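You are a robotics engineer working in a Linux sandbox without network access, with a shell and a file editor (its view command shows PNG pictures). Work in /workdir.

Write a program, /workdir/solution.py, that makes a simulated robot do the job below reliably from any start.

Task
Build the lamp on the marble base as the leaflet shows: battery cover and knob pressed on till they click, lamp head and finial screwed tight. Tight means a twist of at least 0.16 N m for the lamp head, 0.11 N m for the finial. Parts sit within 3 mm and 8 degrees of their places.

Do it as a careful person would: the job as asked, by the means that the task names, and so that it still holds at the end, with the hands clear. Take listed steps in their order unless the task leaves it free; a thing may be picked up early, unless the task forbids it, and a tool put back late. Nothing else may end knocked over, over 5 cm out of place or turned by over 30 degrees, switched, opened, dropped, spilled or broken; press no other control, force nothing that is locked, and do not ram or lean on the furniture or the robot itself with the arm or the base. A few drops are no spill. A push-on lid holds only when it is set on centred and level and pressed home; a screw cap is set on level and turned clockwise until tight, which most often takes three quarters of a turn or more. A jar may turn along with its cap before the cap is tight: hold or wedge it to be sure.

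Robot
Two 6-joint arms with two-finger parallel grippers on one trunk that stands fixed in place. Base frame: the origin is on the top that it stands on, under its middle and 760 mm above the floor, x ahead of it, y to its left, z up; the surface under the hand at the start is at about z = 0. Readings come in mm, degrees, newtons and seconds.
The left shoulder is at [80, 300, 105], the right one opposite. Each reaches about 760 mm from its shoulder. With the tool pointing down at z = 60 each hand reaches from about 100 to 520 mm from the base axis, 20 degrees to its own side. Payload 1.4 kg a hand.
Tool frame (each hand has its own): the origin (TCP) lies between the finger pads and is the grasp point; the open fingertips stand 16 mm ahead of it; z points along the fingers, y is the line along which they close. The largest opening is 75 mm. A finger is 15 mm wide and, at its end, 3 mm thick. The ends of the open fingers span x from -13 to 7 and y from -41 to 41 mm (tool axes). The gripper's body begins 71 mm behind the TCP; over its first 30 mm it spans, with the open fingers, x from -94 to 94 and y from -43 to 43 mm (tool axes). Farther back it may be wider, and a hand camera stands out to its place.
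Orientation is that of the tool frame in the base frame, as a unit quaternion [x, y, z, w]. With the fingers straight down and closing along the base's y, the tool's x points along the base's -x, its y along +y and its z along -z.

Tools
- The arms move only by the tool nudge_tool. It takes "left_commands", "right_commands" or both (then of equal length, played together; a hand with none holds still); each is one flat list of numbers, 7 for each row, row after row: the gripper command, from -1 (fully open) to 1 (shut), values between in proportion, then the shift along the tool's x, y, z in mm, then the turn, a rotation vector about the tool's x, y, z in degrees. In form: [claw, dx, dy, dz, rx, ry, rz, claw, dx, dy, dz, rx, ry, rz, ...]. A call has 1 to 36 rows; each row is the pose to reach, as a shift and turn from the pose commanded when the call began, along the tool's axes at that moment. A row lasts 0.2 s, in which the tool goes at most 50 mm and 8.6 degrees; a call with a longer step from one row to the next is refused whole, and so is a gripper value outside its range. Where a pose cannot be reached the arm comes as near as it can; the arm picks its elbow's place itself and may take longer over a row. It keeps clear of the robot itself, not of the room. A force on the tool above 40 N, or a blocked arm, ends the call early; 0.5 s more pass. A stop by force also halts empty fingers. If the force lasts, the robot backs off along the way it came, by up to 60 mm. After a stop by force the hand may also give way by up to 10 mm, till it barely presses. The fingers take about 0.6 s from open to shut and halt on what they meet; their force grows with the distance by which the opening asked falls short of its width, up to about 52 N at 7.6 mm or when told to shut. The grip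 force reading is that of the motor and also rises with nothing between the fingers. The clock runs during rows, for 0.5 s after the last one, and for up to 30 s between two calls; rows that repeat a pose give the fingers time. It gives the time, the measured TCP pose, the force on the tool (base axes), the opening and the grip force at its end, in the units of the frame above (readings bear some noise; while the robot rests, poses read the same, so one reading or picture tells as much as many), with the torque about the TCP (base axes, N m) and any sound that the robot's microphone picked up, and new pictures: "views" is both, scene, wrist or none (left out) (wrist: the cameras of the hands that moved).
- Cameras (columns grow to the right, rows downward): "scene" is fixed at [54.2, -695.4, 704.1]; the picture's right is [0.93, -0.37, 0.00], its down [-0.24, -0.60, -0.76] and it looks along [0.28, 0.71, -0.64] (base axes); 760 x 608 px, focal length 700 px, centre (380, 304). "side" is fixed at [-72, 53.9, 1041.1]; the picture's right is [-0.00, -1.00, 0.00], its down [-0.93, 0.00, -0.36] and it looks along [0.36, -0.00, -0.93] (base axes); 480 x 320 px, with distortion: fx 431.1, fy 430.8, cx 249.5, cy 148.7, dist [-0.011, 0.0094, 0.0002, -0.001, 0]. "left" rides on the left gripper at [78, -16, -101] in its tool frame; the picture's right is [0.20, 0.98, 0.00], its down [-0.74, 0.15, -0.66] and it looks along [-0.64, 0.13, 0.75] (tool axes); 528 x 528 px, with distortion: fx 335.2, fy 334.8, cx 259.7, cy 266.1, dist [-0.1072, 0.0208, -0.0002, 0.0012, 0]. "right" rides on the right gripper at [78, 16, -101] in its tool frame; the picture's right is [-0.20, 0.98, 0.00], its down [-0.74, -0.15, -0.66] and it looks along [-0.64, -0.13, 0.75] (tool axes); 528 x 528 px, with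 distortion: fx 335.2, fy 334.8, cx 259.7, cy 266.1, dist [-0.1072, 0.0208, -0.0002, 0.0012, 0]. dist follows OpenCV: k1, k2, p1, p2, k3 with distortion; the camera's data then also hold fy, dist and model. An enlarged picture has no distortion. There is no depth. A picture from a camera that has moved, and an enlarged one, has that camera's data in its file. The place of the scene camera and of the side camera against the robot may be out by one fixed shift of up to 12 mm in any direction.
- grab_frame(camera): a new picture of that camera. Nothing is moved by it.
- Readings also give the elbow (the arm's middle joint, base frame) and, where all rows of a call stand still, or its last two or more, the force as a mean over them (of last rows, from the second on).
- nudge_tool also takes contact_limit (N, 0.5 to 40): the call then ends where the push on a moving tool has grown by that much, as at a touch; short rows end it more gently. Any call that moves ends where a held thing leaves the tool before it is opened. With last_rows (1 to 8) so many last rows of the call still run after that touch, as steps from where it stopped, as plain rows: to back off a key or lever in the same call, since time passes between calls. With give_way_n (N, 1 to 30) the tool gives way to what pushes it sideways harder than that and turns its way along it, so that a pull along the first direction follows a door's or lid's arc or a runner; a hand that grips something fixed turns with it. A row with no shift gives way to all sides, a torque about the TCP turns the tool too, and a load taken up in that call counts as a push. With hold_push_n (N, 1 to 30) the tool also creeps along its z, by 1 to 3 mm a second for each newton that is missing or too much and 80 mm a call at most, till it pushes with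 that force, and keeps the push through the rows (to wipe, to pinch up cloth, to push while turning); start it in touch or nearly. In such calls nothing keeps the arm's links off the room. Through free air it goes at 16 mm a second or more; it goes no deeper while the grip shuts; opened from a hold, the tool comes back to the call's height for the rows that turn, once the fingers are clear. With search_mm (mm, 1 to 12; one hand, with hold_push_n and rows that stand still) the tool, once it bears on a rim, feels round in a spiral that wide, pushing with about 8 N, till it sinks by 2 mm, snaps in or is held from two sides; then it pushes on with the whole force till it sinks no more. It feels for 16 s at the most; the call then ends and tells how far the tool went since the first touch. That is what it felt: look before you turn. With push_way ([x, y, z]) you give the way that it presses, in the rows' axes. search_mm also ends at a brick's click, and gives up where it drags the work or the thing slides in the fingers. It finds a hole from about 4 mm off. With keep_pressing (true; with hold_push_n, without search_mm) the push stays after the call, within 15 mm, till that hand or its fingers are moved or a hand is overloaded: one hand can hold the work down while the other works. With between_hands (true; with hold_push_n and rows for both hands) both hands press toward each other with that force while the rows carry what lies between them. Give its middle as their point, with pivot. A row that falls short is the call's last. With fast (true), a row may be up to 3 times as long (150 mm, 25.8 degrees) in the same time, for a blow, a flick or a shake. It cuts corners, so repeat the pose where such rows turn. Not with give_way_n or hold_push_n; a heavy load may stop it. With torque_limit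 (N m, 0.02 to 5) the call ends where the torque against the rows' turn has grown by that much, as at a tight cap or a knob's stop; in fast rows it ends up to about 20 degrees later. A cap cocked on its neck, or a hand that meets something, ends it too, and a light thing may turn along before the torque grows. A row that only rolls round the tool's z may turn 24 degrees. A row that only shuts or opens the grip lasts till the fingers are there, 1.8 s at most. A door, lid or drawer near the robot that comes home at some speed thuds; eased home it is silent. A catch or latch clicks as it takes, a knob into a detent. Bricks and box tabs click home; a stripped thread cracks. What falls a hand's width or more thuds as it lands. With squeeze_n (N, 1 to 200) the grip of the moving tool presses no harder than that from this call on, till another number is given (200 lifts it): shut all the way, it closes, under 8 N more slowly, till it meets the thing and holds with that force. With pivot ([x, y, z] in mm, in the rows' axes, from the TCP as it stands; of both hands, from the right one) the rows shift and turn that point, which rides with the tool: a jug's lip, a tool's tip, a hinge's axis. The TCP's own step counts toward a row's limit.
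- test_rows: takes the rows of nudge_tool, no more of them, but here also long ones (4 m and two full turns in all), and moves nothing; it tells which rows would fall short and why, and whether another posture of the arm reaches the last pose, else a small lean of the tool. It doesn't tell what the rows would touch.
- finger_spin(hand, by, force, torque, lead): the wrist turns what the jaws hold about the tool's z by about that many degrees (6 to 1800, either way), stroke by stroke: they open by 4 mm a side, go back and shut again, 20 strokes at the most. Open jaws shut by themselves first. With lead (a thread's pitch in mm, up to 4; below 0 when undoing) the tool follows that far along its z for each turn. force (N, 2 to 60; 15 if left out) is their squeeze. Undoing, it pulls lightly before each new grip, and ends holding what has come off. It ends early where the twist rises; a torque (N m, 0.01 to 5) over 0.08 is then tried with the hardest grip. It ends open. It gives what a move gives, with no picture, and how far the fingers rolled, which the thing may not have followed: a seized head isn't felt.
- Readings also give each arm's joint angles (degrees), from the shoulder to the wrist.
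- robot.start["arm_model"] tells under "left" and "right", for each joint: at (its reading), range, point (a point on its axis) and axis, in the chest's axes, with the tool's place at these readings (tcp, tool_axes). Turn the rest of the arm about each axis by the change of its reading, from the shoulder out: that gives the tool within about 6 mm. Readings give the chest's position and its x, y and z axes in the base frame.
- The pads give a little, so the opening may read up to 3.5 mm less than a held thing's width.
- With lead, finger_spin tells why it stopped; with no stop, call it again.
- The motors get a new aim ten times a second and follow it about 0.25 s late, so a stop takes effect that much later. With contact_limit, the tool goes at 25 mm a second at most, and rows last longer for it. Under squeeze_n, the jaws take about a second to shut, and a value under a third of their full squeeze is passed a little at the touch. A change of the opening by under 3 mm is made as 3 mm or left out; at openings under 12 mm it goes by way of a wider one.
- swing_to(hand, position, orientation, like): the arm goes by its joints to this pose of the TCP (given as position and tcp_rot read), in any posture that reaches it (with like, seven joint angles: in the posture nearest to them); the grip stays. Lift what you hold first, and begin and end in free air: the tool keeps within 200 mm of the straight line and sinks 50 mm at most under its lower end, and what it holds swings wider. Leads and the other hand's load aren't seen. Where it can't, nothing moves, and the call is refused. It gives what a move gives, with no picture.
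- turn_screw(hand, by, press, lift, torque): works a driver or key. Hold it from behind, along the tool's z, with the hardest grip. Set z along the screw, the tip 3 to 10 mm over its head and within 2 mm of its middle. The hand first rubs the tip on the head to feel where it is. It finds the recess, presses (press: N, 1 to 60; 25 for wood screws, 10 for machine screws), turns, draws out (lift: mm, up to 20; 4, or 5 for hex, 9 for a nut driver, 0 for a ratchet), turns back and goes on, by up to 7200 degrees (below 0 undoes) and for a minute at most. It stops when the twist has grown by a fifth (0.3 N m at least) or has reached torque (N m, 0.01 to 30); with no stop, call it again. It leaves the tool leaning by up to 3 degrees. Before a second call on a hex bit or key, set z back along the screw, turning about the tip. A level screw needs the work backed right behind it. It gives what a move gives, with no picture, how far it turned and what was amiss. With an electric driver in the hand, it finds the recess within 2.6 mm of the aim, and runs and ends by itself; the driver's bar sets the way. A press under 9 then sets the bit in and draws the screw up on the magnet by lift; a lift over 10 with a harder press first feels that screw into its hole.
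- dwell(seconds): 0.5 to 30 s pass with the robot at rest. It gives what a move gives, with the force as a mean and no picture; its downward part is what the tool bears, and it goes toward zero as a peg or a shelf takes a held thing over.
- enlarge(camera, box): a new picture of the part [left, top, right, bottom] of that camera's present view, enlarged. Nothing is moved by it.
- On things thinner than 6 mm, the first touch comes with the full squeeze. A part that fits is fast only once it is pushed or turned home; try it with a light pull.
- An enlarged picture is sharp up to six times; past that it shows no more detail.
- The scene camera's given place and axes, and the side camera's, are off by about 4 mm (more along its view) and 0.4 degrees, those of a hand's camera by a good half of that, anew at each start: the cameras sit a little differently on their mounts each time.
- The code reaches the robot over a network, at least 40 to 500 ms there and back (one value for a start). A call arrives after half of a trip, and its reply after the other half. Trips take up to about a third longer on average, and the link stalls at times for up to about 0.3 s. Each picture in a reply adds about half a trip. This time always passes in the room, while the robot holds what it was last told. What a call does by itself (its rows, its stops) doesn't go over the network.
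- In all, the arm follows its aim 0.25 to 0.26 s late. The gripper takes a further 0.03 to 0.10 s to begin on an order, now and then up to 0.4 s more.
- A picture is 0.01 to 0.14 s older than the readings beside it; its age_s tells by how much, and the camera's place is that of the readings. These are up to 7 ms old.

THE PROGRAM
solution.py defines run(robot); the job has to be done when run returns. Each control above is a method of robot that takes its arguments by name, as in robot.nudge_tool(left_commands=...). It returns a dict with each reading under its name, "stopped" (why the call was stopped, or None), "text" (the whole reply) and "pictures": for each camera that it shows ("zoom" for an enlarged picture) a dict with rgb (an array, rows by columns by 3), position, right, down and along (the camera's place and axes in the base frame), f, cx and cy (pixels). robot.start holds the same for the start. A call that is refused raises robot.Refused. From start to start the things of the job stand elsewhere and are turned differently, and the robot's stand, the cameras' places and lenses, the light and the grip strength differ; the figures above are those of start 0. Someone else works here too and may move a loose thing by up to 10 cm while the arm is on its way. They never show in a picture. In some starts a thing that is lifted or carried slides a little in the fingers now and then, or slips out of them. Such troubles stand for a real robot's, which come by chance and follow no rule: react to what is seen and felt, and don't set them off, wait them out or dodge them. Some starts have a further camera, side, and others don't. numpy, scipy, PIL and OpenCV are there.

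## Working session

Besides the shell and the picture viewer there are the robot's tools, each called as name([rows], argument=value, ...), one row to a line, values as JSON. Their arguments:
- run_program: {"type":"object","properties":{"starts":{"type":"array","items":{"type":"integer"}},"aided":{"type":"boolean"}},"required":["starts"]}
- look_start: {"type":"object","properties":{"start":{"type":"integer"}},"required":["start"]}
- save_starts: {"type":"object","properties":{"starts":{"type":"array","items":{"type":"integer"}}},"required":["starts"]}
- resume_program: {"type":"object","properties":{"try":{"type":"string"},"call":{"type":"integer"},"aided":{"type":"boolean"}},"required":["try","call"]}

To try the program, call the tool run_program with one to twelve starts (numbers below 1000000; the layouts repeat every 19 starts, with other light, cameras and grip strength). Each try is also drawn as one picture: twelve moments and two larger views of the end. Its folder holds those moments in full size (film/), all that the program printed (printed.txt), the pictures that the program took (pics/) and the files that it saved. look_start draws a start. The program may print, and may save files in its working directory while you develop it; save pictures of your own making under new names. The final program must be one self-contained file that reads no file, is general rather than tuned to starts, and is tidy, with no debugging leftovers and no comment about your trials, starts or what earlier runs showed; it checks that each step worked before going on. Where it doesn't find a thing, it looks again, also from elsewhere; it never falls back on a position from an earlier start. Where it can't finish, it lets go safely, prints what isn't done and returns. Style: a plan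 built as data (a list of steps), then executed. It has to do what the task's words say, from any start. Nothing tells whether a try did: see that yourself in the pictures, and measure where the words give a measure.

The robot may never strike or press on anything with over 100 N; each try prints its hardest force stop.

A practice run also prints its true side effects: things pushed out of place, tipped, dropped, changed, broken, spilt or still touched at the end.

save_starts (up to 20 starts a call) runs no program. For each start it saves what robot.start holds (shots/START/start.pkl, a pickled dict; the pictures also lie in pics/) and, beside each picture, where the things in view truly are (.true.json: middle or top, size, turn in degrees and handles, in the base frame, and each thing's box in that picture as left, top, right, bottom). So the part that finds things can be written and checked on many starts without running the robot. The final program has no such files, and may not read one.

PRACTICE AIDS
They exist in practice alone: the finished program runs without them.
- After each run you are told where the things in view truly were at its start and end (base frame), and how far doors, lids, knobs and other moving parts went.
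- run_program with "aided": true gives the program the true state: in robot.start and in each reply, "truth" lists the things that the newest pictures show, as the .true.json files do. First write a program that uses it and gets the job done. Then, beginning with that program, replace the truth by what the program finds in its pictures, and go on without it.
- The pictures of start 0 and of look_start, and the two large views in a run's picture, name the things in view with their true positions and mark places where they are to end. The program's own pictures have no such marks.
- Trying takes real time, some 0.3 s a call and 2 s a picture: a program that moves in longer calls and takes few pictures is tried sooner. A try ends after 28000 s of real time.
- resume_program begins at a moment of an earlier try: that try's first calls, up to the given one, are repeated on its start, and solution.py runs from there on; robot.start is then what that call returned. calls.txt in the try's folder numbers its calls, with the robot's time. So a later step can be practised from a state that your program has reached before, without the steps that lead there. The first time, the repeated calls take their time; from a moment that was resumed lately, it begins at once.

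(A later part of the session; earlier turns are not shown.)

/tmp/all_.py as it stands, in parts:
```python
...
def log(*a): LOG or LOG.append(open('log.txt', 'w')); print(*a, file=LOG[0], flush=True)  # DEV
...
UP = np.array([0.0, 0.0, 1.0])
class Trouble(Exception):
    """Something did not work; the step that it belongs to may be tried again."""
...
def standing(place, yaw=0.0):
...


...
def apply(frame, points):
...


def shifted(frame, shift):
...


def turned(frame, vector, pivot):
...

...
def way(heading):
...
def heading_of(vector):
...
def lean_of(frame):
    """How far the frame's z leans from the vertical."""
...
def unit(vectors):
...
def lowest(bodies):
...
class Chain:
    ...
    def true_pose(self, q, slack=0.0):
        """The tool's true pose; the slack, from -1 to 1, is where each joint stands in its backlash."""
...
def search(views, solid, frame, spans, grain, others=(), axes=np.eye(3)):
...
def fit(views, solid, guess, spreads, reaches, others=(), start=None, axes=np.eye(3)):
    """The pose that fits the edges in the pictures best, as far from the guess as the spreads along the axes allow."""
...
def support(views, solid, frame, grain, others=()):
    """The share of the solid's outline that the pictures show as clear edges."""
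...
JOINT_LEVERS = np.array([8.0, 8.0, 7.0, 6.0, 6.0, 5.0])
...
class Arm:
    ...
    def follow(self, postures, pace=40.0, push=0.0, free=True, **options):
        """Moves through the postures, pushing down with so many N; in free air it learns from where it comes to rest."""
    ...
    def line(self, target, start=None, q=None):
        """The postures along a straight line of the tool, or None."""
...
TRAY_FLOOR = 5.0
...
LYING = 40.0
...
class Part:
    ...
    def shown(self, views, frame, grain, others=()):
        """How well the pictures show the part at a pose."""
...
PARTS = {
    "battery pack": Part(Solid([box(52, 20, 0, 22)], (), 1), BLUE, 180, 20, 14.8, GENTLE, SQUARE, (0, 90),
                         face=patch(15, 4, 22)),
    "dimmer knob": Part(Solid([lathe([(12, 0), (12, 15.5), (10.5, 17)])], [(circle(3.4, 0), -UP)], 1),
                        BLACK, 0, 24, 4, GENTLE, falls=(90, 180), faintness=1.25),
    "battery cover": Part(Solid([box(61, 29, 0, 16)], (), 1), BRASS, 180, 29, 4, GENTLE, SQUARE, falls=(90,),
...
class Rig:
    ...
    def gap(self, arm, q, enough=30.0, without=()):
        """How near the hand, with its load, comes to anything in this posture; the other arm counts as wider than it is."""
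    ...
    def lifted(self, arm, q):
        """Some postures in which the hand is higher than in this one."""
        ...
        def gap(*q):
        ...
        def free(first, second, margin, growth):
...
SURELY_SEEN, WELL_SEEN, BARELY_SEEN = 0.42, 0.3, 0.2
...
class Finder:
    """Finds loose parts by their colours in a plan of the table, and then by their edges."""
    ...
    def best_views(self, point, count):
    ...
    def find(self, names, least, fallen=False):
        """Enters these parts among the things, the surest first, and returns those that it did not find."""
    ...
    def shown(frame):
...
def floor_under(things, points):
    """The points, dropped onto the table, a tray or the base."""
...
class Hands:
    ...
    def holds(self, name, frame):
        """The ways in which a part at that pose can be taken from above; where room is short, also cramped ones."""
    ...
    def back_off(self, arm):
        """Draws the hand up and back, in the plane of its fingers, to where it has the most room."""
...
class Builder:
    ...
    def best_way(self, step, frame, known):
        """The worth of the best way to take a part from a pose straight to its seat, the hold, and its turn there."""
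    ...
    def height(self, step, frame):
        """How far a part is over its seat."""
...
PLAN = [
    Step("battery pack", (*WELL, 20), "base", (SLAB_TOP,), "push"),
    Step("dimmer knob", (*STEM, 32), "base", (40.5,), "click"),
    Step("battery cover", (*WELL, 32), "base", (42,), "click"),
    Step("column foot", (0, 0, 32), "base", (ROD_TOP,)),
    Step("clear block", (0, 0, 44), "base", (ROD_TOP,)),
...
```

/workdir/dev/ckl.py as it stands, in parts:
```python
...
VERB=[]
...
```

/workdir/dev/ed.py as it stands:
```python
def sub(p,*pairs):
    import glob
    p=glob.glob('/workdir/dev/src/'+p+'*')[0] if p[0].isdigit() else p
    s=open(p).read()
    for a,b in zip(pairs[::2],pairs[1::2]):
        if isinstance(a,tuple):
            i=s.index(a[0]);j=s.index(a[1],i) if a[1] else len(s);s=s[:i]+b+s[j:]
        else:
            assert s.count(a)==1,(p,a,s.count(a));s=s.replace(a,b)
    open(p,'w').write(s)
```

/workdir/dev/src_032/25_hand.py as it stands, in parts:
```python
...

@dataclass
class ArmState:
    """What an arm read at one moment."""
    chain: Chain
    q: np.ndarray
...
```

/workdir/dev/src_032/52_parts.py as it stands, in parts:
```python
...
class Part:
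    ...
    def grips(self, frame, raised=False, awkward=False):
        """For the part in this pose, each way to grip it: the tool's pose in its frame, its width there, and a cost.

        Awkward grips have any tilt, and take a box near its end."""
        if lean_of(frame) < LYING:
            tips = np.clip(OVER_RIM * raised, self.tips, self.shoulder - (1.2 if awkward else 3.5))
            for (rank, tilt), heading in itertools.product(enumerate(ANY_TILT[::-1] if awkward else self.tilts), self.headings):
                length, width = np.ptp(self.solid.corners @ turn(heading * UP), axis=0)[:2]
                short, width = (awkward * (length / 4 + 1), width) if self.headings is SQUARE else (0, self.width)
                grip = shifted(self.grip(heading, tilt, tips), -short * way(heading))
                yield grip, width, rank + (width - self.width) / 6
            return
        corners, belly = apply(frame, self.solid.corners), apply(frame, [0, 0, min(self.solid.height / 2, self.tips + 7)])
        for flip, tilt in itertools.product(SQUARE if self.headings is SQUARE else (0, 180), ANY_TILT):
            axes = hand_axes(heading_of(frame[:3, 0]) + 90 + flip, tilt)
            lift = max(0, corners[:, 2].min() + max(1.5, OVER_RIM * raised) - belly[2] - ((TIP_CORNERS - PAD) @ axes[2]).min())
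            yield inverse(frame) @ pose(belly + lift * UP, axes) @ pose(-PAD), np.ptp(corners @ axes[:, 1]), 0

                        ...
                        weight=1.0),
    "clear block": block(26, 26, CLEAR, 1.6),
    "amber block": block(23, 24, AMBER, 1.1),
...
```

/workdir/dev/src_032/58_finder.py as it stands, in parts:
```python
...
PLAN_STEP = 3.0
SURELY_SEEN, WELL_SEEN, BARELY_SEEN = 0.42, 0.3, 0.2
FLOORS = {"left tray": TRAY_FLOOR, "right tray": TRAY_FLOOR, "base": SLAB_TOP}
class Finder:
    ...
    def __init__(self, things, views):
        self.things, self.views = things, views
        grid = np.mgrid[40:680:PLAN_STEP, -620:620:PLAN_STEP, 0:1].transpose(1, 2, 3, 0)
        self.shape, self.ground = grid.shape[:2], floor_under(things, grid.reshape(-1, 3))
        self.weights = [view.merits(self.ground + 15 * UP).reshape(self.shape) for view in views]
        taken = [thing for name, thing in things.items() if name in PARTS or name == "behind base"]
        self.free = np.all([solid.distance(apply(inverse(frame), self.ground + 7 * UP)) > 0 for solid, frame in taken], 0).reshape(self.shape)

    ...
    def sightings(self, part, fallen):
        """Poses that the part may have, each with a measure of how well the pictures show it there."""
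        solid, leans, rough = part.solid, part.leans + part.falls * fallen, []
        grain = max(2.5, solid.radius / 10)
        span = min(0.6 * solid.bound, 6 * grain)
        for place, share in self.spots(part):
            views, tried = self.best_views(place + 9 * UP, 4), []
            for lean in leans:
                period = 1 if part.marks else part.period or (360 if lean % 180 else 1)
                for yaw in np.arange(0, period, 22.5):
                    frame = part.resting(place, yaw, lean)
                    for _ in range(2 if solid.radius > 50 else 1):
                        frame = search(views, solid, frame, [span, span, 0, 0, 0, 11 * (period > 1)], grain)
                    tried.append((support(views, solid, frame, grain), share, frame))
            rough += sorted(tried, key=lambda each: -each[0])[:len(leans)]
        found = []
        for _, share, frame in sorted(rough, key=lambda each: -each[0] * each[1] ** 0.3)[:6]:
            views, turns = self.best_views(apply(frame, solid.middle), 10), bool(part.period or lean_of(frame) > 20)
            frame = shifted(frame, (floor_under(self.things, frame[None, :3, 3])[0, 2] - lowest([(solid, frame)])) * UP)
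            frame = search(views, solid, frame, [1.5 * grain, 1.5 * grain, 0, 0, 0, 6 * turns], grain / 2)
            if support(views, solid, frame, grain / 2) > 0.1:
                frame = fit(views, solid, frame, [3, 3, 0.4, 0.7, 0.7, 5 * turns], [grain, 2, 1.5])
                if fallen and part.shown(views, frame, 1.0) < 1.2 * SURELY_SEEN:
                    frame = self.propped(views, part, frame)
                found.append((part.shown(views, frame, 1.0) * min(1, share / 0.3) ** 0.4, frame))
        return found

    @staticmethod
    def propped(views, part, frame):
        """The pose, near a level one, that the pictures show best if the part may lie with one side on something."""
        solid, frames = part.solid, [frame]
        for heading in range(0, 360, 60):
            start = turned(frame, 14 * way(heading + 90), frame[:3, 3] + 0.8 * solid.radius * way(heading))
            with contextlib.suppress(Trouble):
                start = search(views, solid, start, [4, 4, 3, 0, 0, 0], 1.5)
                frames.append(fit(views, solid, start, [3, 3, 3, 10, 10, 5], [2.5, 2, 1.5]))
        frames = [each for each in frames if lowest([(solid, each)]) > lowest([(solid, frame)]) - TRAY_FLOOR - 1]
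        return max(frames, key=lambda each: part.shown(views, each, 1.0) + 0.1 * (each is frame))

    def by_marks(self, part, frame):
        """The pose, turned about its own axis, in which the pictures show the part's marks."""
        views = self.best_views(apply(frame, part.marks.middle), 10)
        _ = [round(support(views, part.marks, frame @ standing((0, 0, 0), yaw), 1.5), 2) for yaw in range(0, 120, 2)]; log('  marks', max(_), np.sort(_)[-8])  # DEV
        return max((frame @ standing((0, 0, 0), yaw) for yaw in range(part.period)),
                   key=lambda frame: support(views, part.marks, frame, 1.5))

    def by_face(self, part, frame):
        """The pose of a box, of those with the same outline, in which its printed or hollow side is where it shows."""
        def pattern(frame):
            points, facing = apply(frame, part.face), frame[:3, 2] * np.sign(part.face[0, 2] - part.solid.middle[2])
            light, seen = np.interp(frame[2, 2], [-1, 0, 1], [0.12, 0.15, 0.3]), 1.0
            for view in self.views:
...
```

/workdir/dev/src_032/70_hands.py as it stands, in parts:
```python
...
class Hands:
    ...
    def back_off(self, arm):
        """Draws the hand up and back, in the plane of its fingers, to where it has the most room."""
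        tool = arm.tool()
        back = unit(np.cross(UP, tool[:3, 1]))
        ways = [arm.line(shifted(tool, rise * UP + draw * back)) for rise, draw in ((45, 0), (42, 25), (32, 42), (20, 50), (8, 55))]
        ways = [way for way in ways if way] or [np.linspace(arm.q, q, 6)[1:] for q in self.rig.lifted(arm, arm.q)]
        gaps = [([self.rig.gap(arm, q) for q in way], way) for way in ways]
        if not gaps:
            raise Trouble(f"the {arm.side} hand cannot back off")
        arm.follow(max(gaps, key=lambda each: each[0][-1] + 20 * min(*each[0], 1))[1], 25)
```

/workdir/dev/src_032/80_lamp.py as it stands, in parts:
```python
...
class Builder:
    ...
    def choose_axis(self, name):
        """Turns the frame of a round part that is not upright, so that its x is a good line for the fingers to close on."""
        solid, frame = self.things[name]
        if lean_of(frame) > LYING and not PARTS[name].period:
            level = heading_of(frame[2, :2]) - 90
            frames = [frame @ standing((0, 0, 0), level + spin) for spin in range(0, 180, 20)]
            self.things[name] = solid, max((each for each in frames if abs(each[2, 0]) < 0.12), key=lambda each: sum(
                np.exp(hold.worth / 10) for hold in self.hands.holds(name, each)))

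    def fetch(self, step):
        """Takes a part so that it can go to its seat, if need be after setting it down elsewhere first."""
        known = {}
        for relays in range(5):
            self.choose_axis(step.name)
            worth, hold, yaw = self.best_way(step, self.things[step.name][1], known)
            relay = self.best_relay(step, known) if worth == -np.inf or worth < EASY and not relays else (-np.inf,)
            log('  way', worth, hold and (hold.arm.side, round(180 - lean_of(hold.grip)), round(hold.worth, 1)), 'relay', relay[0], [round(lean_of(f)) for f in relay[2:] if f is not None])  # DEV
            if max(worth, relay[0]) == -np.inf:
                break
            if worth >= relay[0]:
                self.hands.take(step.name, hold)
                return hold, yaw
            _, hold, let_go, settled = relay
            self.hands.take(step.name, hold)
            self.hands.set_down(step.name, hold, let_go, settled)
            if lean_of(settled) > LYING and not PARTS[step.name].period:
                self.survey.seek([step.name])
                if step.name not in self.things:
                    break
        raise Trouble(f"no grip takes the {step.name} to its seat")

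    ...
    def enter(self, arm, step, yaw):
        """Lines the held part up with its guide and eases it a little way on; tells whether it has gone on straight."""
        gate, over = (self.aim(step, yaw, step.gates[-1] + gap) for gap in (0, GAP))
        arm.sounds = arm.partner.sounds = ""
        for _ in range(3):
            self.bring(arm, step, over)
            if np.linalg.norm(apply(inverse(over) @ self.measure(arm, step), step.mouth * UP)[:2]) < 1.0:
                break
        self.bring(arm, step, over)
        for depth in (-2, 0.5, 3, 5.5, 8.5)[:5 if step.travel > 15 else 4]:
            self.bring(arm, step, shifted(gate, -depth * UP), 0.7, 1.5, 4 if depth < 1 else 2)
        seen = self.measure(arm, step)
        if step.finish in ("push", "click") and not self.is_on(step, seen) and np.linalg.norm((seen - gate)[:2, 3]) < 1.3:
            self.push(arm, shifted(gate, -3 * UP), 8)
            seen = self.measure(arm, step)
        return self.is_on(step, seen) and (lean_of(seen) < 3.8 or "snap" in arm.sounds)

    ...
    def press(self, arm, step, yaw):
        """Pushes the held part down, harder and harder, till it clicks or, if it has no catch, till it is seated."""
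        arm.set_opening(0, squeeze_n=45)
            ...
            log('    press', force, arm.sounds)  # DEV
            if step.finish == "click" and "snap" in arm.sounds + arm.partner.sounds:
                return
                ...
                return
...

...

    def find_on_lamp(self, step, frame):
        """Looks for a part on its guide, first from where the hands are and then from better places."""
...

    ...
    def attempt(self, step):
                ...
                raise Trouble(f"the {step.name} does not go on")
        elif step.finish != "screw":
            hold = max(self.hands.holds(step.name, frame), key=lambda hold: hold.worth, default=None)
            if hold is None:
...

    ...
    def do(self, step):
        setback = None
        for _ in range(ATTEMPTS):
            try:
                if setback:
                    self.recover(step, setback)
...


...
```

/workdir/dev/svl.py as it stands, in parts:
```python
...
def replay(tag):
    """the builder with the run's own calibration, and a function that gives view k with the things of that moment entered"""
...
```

```bash
cd /workdir/dev; cat > p_.py <<'E'
from ed import sub
sub('58','''if name in PARTS or name == "behind base"]''','''if name in PARTS or name.startswith(("behind", "past"))]''',
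('''        found = []
        for _, share, frame in sorted(rough''','''    def by_marks'''),'''        found = []
        for _, share, frame in sorted(rough, key=lambda each: -each[0] * each[1] ** 0.3)[:6]:
            views, turns = self.best_views(apply(frame, solid.middle), 10), bool(part.period or lean_of(frame) > 20)
            frame = shifted(frame, (floor_under(self.things, frame[None, :3, 3])[0, 2] - lowest([(solid, frame)])) * UP)
            frame = search(views, solid, frame, [1.5 * grain, 1.5 * grain, 0, 0, 0, 6 * turns], grain / 2)
            if support(views, solid, frame, grain / 2) > 0.1:
                frame = fit(views, solid, frame, [3, 3, 0.4, 0.7, 0.7, 5 * turns], [grain, 2, 1.5])
                hue = min(1, share / 0.3) ** 0.4
                found.append((hue * part.shown(views, frame, 1.0), frame, hue, views))
        log('    level', [(round(each[0], 2), apply(each[1], solid.middle).round(), round(lean_of(each[1]))) for each in found]) if fallen else None  # DEV
        for _, frame, hue, views in sorted(found, key=lambda each: -each[0])[:3 * fallen]:
            if max(each[0] for each in found) < PLAINLY_SEEN:
                with contextlib.suppress(Trouble):
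                    frame = self.propped(views, part, frame)
                    found.append((0.87 * hue * part.shown(views, frame, 1.0), frame))
                    log('    propped', round(found[-1][0], 2), apply(frame, solid.middle).round(), round(lean_of(frame)))  # DEV
        return [each[:2] for each in found]

    @staticmethod
    def propped(views, part, frame):
        """The pose, tipped any way from a level one, that the pictures show best."""
        solid, middle, frames = part.solid, apply(frame, part.solid.middle), []
        floor, span = max(lowest([(solid, frame)]) - TRAY_FLOOR / 2, TRAY_FLOOR / 2), min(0.35 * solid.bound, 10)
        for tip, heading, spin in itertools.product((8, 18, 30, 45, 90), range(0, 360, 30), (0, 15, 30)):
            if part.period == 45 or not spin:
                tipped = turned(frame @ standing((0, 0, 0), spin), tip * way(heading), middle)
                tipped = shifted(tipped, (floor - lowest([(solid, tipped)])) * UP)
                frames.append(search(views[:3], solid, tipped, [span, span, 2, 0, 0, 0], 2.0))
        for count in (8, 3, 1):
            frames = sorted(frames, key=lambda each: -support(views[:5], solid, each, 2.0 if count == 8 else 1.0))[:count]
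            frames = [fit(views, solid, each, [3, 3, 3, 10, 10, 10], [2.5, 2, 1.5]) for each in frames]
        if lowest([(solid, frames[0])]) < floor - TRAY_FLOOR - 1:
            raise Trouble("no pose over the table fits")
        return frames[0]

''','SURELY_SEEN, WELL_SEEN, BARELY_SEEN = 0.42, 0.3, 0.2','PLAINLY_SEEN, SURELY_SEEN, WELL_SEEN, BARELY_SEEN = 0.55, 0.42, 0.3, 0.2')
sub('52','yield grip, width, rank + (width - self.width) / 6','yield grip, width, rank + (width - self.width) / 6 + 60 * max(0, abs((frame @ grip)[2, 1]) - 0.05)')
sub('70',('''        """Draws the hand up and back''',None),'''        """Draws the hand up, if it can in the plane of its fingers, to where it has the most room."""
        def room(way):
            gaps = [self.rig.gap(arm, q) for q in way]
            return gaps[-1] + 20 * min(*gaps, 1)

        tool = arm.tool()
        back = unit(np.cross(UP, tool[:3, 1]))
        ways = [way for rise, draw in WAYS_OUT if (way := arm.line(shifted(tool, rise * UP + draw * back)))]
        if max(map(room, ways), default=-np.inf) < min(room([arm.q]), 24) + 1:
            ways += [way for rise, draw in LAST_WAYS_OUT if (way := arm.line(shifted(tool, rise * UP + draw * back)))]
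            ways += [np.linspace(arm.q, arm.q + (q - arm.q) * min(1, 70 / np.linalg.norm((q - arm.q) * JOINT_LEVERS)), 8)[1:]
                     for q in self.rig.lifted(arm, arm.q)]
        if not ways:
            raise Trouble(f"the {arm.side} hand cannot back off")
        arm.follow(max(ways, key=room), 25)
''','''

@dataclass
class Hold''','''# How far a hand may rise and draw back from a part: as a rule, and where none of that is free.
WAYS_OUT = [(45, 0), (42, 25), (32, 42), (20, 50), (8, 55)]
LAST_WAYS_OUT = [(34, 0), (24, 0), (35, -15), (25, -30)]


@dataclass
class Hold''')
sub('80',('''        """Turns the frame of a round part''','''    def fetch'''),'''        """Turns the frame of a fallen part about its axis, so that its x is a good line for the fingers to close on."""
        part, frame = PARTS[name], self.things[name][1]
        if lean_of(frame) > LYING and part.period < 90:
            spins = range(0, 180, part.period) if part.period else heading_of(frame[2, :2]) + np.arange(-90, 90, 20)
            frames = [frame @ standing((0, 0, 0), spin) for spin in spins]
            level = [each for each in frames if abs(each[2, 0]) < np.abs(frames)[:, 2, 0].min() + 0.12]
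            self.things[name] = part.solid, max(level, key=lambda each: sum(
                np.exp(hold.worth / 10) for hold in self.hands.holds(name, each)))

''','''        elif step.finish != "screw":
            hold = max(''','''        elif step.finish != "screw" and not self.is_home(step, frame):
            hold = max(''','''    def find_on_lamp(''','''    def has_clicked(self):
        return any("snap" in arm.sounds for arm in self.rig.arms.values())

    def is_home(self, step, frame):
        """Whether a part on its guide is right down and, if it has a catch, has clicked."""
        return self.height(step, frame) < 1.2 and lean_of(frame) < 4 and (step.finish != "click" or self.has_clicked())

    def find_on_lamp(''','''step.finish == "click" and "snap" in arm.sounds + arm.partner.sounds:''','''step.finish == "click" and self.has_clicked():''',
'''lean_of(seen) < 3.8 or "snap" in arm.sounds)''','''lean_of(seen) < 3.8 or self.has_clicked())''',
'''        setback = None
''','''        setback = None
        for arm in self.rig.arms.values():
            arm.sounds = ""
''')
E
python3 p_.py; cat > t88.py <<'E'
from svl import *
VERB.append(1)
b,at=replay('032_186');P=PARTS['clear block']
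for ks in((98,99,100),(103,104,105)):
    V=[at(k) for k in ks];t=time.time();Finder(b.things,V).find(['clear block'],.42,True);print(time.time()-t)
w,h,y=b.best_way(PLAN[4],b.things['clear block'][1],{});T=b.things['clear block'][1]@h.grip;print(w,h.arm.side,h.play,T[:3,1],180-lean_of(T))
b,at=replay('032_179');R=b.rig;L,A=R.arms['left'],R.arms['right']
at(76);T=dict(b.things);v=at(75);b.things.update(T)
for s,a in R.arms.items():a.q,a.slack,a.opening=v.d['states'][s]
L.opening=30.8
L.follow=lambda way,pace:print(R.gap(L,L.q),[(L.chain.true_pose(q)[:3,3].round(),round(R.gap(L,q),1)) for q in way]);b.hands.back_off(L)
E
python3 t88.py | cut -c1-400; grep -h 'way .*left\|way .*right' ../runs/032_start179/log.txt | head -3
```

```text
    level [(np.float64(0.25), array([ 276., -111.,   13.]), 0), (np.float64(0.29), array([223., 118.,  18.]), 1), (np.float64(0.36), array([424.,  48.,  45.]), 0), (np.float64(0.3), array([456.,  76.,  13.]), 0), (np.float64(0.27), array([250., 153.,  18.]), 0), (np.float64(0.28), array([ 562., -163.,   13.]), 0)]
    propped 0.36 [421.  43.  53.] 91
    propped 0.29 [454.  70.  30.] 89
    propped 0.42 [223. 118.  22.] 41
41.76430940628052
    level [(np.float64(0.33), array([252., 179.,  18.]), 0), (np.float64(0.26), array([ 276., -108.,   13.]), 0), (np.float64(0.38), array([ 566., -149.,   13.]), 0), (np.float64(0.31), array([359.,  32.,  45.]), 0), (np.float64(0.31), array([537., 217.,  13.]), 0), (np.float64(0.29), array([395.,  34.,  45.]), 0)]
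    propped 0.35 [258. 183.  14.] 6
    propped 0.37 [354.  33.  53.] 39
38.60650300979614
  way -17.212244533558014 ('left', 30, np.float64(-6.7)) relay -inf []
  way -13.75345182847143 ('left', 8, np.float64(-6.4)) relay -inf []
  way -12.812295155146442 ('left', 8, np.float64(-5.5)) relay -inf []Traceback (most recent call last):
  File "/workdir/dev/t88.py", line 6, in <module>
    w,h,y=b.best_way(PLAN[4],b.things['clear block'][1],{});T=b.things['clear block'][1]@h.grip;print(w,h.arm.side,h.play,T[:3,1],180-lean_of(T))
                             ~~~~~~~~^^^^^^^^^^^^^^^
KeyError: 'clear block'
```

```bash
cd /workdir/dev; ls; cat src/58_finder.py
```

```text
006_start0.npy
006_start0_x.npy
006_start0_x2.npy
006_start5.npy
006_start5_x.npy
006_start5_x2.npy
009_start0.new
009_start0.npy
009_start0.pkl
009_start13.new
009_start13.npy
009_start13.pkl
009_start2.new
009_start2.npy
009_start2.pkl
a.txt
all.py
b.txt
build.py
c1.py
c2.py
cal
cal_old
ck
ckl.py
d1.py
d2.py
d3.py
d4.py
d5.py
data.py
e1.py
e2.py
e3.py
e30.py
e4.py
e5.py
e6.py
ed.py
ent.py
exp.py
f1.py
g1.txt
g2.txt
gold
gold1.py
gold2.py
gold3.py
gold4.py
gold5.py
gold6.py
gold7.py
harness.py
ident.py
kin.py
lg.sh
lib0.py
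load.py
m.jpg
m.png
m1.jpg
m1.png
m2.png
m3.png
mm.py
mont.py
p1.txt
p2.txt
p_.py
pfit.py
pfit2.py
prior.py
res.py
rv.py
sfm.py
sq.sh
src
src_023
src_026
src_028
src_032
st.py
start.pkl
sup.py
sv
svl.py
t1.py
t10.py
t11.py
t12.py
t13.py
t14.py
t15.py
t16.py
t17.py
t2.py
t20.py
t21.py
t22.py
t23.py
t24.py
t25.py
t26.py
t27.py
t28.py
t29.py
t3.py
t30.py
t31.py
t32.py
t33.py
t34.py
t35.py
t36.py
t37.py
t38.py
t39.py
t4.py
t40.py
t41.py
t42.py
t43.py
t44.py
t45.py
t46.py
t47.py
t48.py
t5.py
t6.py
t60.py
t61.py
t62.py
t63.py
t64.py
t65.py
t66.py
t67.py
t68.py
t69.py
t7.py
t70.py
t71.py
t72.py
t73.py
t74.py
t75.py
t76.py
t77.py
t78.py
t79.py
t8.py
t80.py
t81.py
t82.py
t83.py
t84.py
t85.py
t86.py
t87.py
t88.py
t9.py
undef.py
wide.py


# ---------------------------------------------------------------- finding the parts

PLAN_STEP = 3.0
PLAINLY_SEEN, SURELY_SEEN, WELL_SEEN, BARELY_SEEN = 0.55, 0.42, 0.3, 0.2
FLOORS = {"left tray": TRAY_FLOOR, "right tray": TRAY_FLOOR, "base": SLAB_TOP}


class Finder:
    """Finds loose parts by their colours in a plan of the table, and then by their edges."""

    def __init__(self, things, views):
        self.things, self.views = things, views
        grid = np.mgrid[40:680:PLAN_STEP, -620:620:PLAN_STEP, 0:1].transpose(1, 2, 3, 0)
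        self.shape, self.ground = grid.shape[:2], floor_under(things, grid.reshape(-1, 3))
        self.weights = [view.merits(self.ground + 15 * UP).reshape(self.shape) for view in views]
        taken = [thing for name, thing in things.items() if name in PARTS or name.startswith(("behind", "past"))]
        self.free = np.all([solid.distance(apply(inverse(frame), self.ground + 7 * UP)) > 0 for solid, frame in taken], 0).reshape(self.shape)

    def plan(self, view, height):
        """A view's tones, laid out flat at a height over the ground."""
        pixels = view.project(self.ground + height * UP).reshape(*self.shape, 2)
        return tones(sample(cv2.blur(view.rgb, (3, 3)), pixels))

    def likeness(self, part):
        """The share of the part's colour at each place, and how much more that is than around it."""
        likeness = sum(weights * resemblance(self.plan(view, min(0.7 * part.solid.height, 30)), part.colour)
                       for view, weights in zip(self.views, self.weights)) / (sum(self.weights) + 0.02)
        inner, outer = (cv2.GaussianBlur(likeness, (0, 0), blur * part.solid.radius / PLAN_STEP) for blur in (0.5, 1.25))
        return inner, inner - outer

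    def roundness(self, part):
        """How clearly edges run round each place as the shoulder of the upright part would."""
        field = 0
        for view, weights in zip(self.views, self.weights):
            ahead, aside = np.gradient(self.plan(view, part.shoulder), axis=(0, 1))
            doubled = ((ahead + 1j * aside) ** 2).sum(2)
            field += weights * doubled / (np.abs(doubled) + FAINT_EDGE ** 2)
        x, y = np.mgrid[-12:13, -12:13] * PLAN_STEP
        ring = np.exp(-((np.hypot(x, y) - 0.51 * part.width) / 2.5) ** 2 + 2j * np.arctan2(y, x))
        return (cv2.filter2D(field.real, -1, ring.real) + cv2.filter2D(field.imag, -1, ring.imag)) / (sum(self.weights) + 0.3)

    def spots(self, part):
        """The places where the part's shape or colour stands out most, each with its share of that colour."""
        share, contrast = self.likeness(part)
        found = peaks(self.roundness(part) * self.free * (share > 0.03), 0.0, 6) if part.period in (0, 45) else []
        for peak in peaks(contrast * self.free, 0.03, 10):
            if all(np.linalg.norm(self.ground[peak] - self.ground[other]) > 7 for other in found):
                found.append(peak)
        return [(self.ground[peak], share.flat[peak]) for peak in found]

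    def best_views(self, point, count):
        merits = np.array([view.merits(point[None])[0] for view in self.views])
        return [self.views[k] for k in np.argsort(-merits)[:count] if merits[k] > 0]

    def sightings(self, part, fallen):
        """Poses that the part may have, each with a measure of how well the pictures show it there."""
        solid, leans, rough = part.solid, part.leans + part.falls * fallen, []
        grain = max(2.5, solid.radius / 10)
        span = min(0.6 * solid.bound, 6 * grain)
        for place, share in self.spots(part):
            views, tried = self.best_views(place + 9 * UP, 4), []
            for lean in leans:
                period = 1 if part.marks else part.period or (360 if lean % 180 else 1)
                for yaw in np.arange(0, period, 22.5):
                    frame = part.resting(place, yaw, lean)
                    for _ in range(2 if solid.radius > 50 else 1):
                        frame = search(views, solid, frame, [span, span, 0, 0, 0, 11 * (period > 1)], grain)
                    tried.append((support(views, solid, frame, grain), share, frame))
            rough += sorted(tried, key=lambda each: -each[0])[:len(leans)]
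        found = []
        for _, share, frame in sorted(rough, key=lambda each: -each[0] * each[1] ** 0.3)[:6]:
            views, turns = self.best_views(apply(frame, solid.middle), 10), bool(part.period or lean_of(frame) > 20)
            frame = shifted(frame, (floor_under(self.things, frame[None, :3, 3])[0, 2] - lowest([(solid, frame)])) * UP)
            frame = search(views, solid, frame, [1.5 * grain, 1.5 * grain, 0, 0, 0, 6 * turns], grain / 2)
            if support(views, solid, frame, grain / 2) > 0.1:
                frame = fit(views, solid, frame, [3, 3, 0.4, 0.7, 0.7, 5 * turns], [grain, 2, 1.5])
                hue = min(1, share / 0.3) ** 0.4
                found.append((hue * part.shown(views, frame, 1.0), frame, hue, views))
        log('    level', [(round(each[0], 2), apply(each[1], solid.middle).round(), round(lean_of(each[1]))) for each in found]) if fallen else None  # DEV
        for _, frame, hue, views in sorted(found, key=lambda each: -each[0])[:3 * fallen]:
            if max(each[0] for each in found) < PLAINLY_SEEN:
                with contextlib.suppress(Trouble):
                    frame = self.propped(views, part, frame)
                    found.append((0.87 * hue * part.shown(views, frame, 1.0), frame))
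                    log('    propped', round(found[-1][0], 2), apply(frame, solid.middle).round(), round(lean_of(frame)))  # DEV
        return [each[:2] for each in found]

    @staticmethod
    def propped(views, part, frame):
        """The pose, tipped any way from a level one, that the pictures show best."""
        solid, middle, frames = part.solid, apply(frame, part.solid.middle), []
        floor, span = max(lowest([(solid, frame)]) - TRAY_FLOOR / 2, TRAY_FLOOR / 2), min(0.35 * solid.bound, 10)
        for tip, heading, spin in itertools.product((8, 18, 30, 45, 90), range(0, 360, 30), (0, 15, 30)):
            if part.period == 45 or not spin:
                tipped = turned(frame @ standing((0, 0, 0), spin), tip * way(heading), middle)
                tipped = shifted(tipped, (floor - lowest([(solid, tipped)])) * UP)
                frames.append(search(views[:3], solid, tipped, [span, span, 2, 0, 0, 0], 2.0))
        for count in (8, 3, 1):
            frames = sorted(frames, key=lambda each: -support(views[:5], solid, each, 2.0 if count == 8 else 1.0))[:count]
            frames = [fit(views, solid, each, [3, 3, 3, 10, 10, 10], [2.5, 2, 1.5]) for each in frames]
        if lowest([(solid, frames[0])]) < floor - TRAY_FLOOR - 1:
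            raise Trouble("no pose over the table fits")
        return frames[0]

    def by_marks(self, part, frame):
        """The pose, turned about its own axis, in which the pictures show the part's marks."""
        views = self.best_views(apply(frame, part.marks.middle), 10)
        _ = [round(support(views, part.marks, frame @ standing((0, 0, 0), yaw), 1.5), 2) for yaw in range(0, 120, 2)]; log('  marks', max(_), np.sort(_)[-8])  # DEV
        return max((frame @ standing((0, 0, 0), yaw) for yaw in range(part.period)),
                   key=lambda frame: support(views, part.marks, frame, 1.5))

    def by_face(self, part, frame):
        """The pose of a box, of those with the same outline, in which its printed or hollow side is where it shows."""
        def pattern(frame):
            points, facing = apply(frame, part.face), frame[:3, 2] * np.sign(part.face[0, 2] - part.solid.middle[2])
            light, seen = np.interp(frame[2, 2], [-1, 0, 1], [0.12, 0.15, 0.3]), 1.0
            for view in self.views:
                weights = view.merits(points) * (unit(view.eye - points) @ facing > 0.3) * 28 / len(points)
                reds = sample(view.rgb, view.project(points)[None])[0, :, 0]
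                light += weights @ (reds > 1.3 * np.percentile(reds, 15) + 8)
                seen += weights.sum()
            log('    face', frame[:3, 2], round(light / seen, 2), round(seen, 1))  # DEV
            return light / seen

        rolled = [turned(frame, roll * frame[:3, 0], apply(frame, part.solid.middle)) for roll in SQUARE]
        return max((each for each in rolled if abs(lowest([(part.solid, each)]) - lowest([(part.solid, frame)])) < 3), key=pattern)

    def find(self, names, least, fallen=False):
        """Enters these parts among the things, the surest first, and returns those that it did not find."""
        missing = list(names)
        seen = [(sure, part, frame) for part in dict.fromkeys(PARTS[name] for name in names)
                for sure, frame in self.sightings(part, fallen)]
        self.seen = seen  # DEV
        for sure, part, frame in allotted(seen, names):
            name = next((name for name in missing if PARTS[name] is part), None)
            taken = hiders(self.things, name) + [self.things["behind base"]]
            if name and sure > least and clearance([(part.solid, frame)], taken) > -2.5:
                if part.marks:
                    frame = self.by_marks(part, frame)
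                elif part.face is not None and len(part.leans + part.falls * fallen) > 1:
                    frame = self.by_face(part, frame)
                log('  found', name, frame[:3, 3], round(heading_of(frame[:3, 0])), round(lean_of(frame)), round(sure, 2))  # DEV
                self.things[name] = part.solid, frame
                missing.remove(name)
        return missing


def way_up(view, part, frame, others):
    """Of the poses in which a part can rest about where it was found, the one that a close view shows best.

    If its foot faces the camera, the hole in it has to show."""
    def shown(frame):
        sure = part.shown([view], frame, 0.4, others)
        hole = Outline(view, solid, frame, others, lambda points: np.linalg.norm(points, axis=1) < 4.5)
        if unit(middle - view.eye) @ frame[:3, 2] > 0.45 and len(hole) > 5:
            sure += 0.8 * (hole.seek(1.3).strength.sum() / hole.lengths.sum() - WELL_SEEN)
        return sure

    solid, middle = part.solid, apply(frame, part.solid.middle)
    frames = [frame, turned(frame, 180 * frame[:3, 0], middle)]
    for lean in part.leans + part.falls:
        for yaw in range(0, 360, 30 if lean % 180 else 360):
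            rest = part.resting(lowest([(solid, frame)]) * UP, yaw, lean)
            frames.append(shifted(rest, (middle - apply(rest, solid.middle)) * [1, 1, 0]))
    starts = [search([view], solid, each, [5, 5, 0, 0, 0, 0], 0.7, others, view.pose[:3, :3]) for each in frames]
    frames = [fit([view], solid, each, [2, 2, 1.5, 4, 4, 5], [1.5, 1, 0.6], others, start) for each, start in zip(frames, starts)]
    log('  ways up', sorted([(round(float(shown(each)), 2), round(lean_of(each))) for each in frames])[::-1][:12])  # DEV
    return max(frames, key=shown)


def peaks(plan, least, count):
    """The flat indices of a plan's highest peaks."""
    found = np.flatnonzero((plan == cv2.dilate(plan, np.ones((7, 7)))) & (plan > max(least, 0.2 * plan.max())))
    return list(found[np.argsort(-plan.flat[found])[:count]])


def allotted(seen, names):
    """Sightings, the surest first, but ahead of the others those that suit these parts best with one in each place."""
    seen = sorted(seen, key=lambda each: -each[0])
    middles = np.array([apply(frame, part.solid.middle)[:2] for _, part, frame in seen])
    places = [np.argmax(np.linalg.norm(middles - middle, axis=1) < 14) for middle in middles]
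    table = np.zeros((len(names), len(seen), len(seen)))
    for number, (sure, part, _) in enumerate(seen):
        table[[PARTS[name] is part for name in names], places[number], number] = sure ** 2
    best = table[linear_sum_assignment(table.max(2, initial=0), maximize=True)]
    first = sorted(row.argmax() for row in best if row.any())
    return [seen[number] for number in first] + seen


def hiders(things, name):
    """What may hide a part from a camera."""
    return [thing for other, thing in things.items() if other != name and (other in PARTS or other == "base")]


def strayed(things, views):
    """The parts on the table that the views ought to show where they are thought to be, and do not."""
    gone = []
    for name in (name for name in PARTS if name in things and lowest([things[name]]) < 2 * TRAY_FLOOR):
        (solid, frame), others = things[name], hiders(things, name)
        if good := [view for view in views if view.merits(apply(frame, solid.probes[::3]), others).mean() > 0.45]:
            frame = search(good, solid, frame, [2, 2, 0, 0, 0, 0], 1.0, others)
            log('    review', name, round(PARTS[name].shown(good, frame, 1.0, others), 2))  # DEV
            if PARTS[name].shown(good, frame, 1.0, others) < BARELY_SEEN:
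                gone.append(name)
    return gone


def floor_under(things, points):
    """The points, dropped onto the table, a tray or the base."""
    points = points * [1, 1, 0]
    for name, height in FLOORS.items():
        solid, frame = things[name]
        points[(np.abs(apply(inverse(frame), points)) < solid.corners.max(0) - 2).all(1), 2] = height
    return points


def resemblance(colours, colour):
    return np.exp(-0.5 * (((colours - colour[0]) / colour[1]) ** 2).sum(-1))
```

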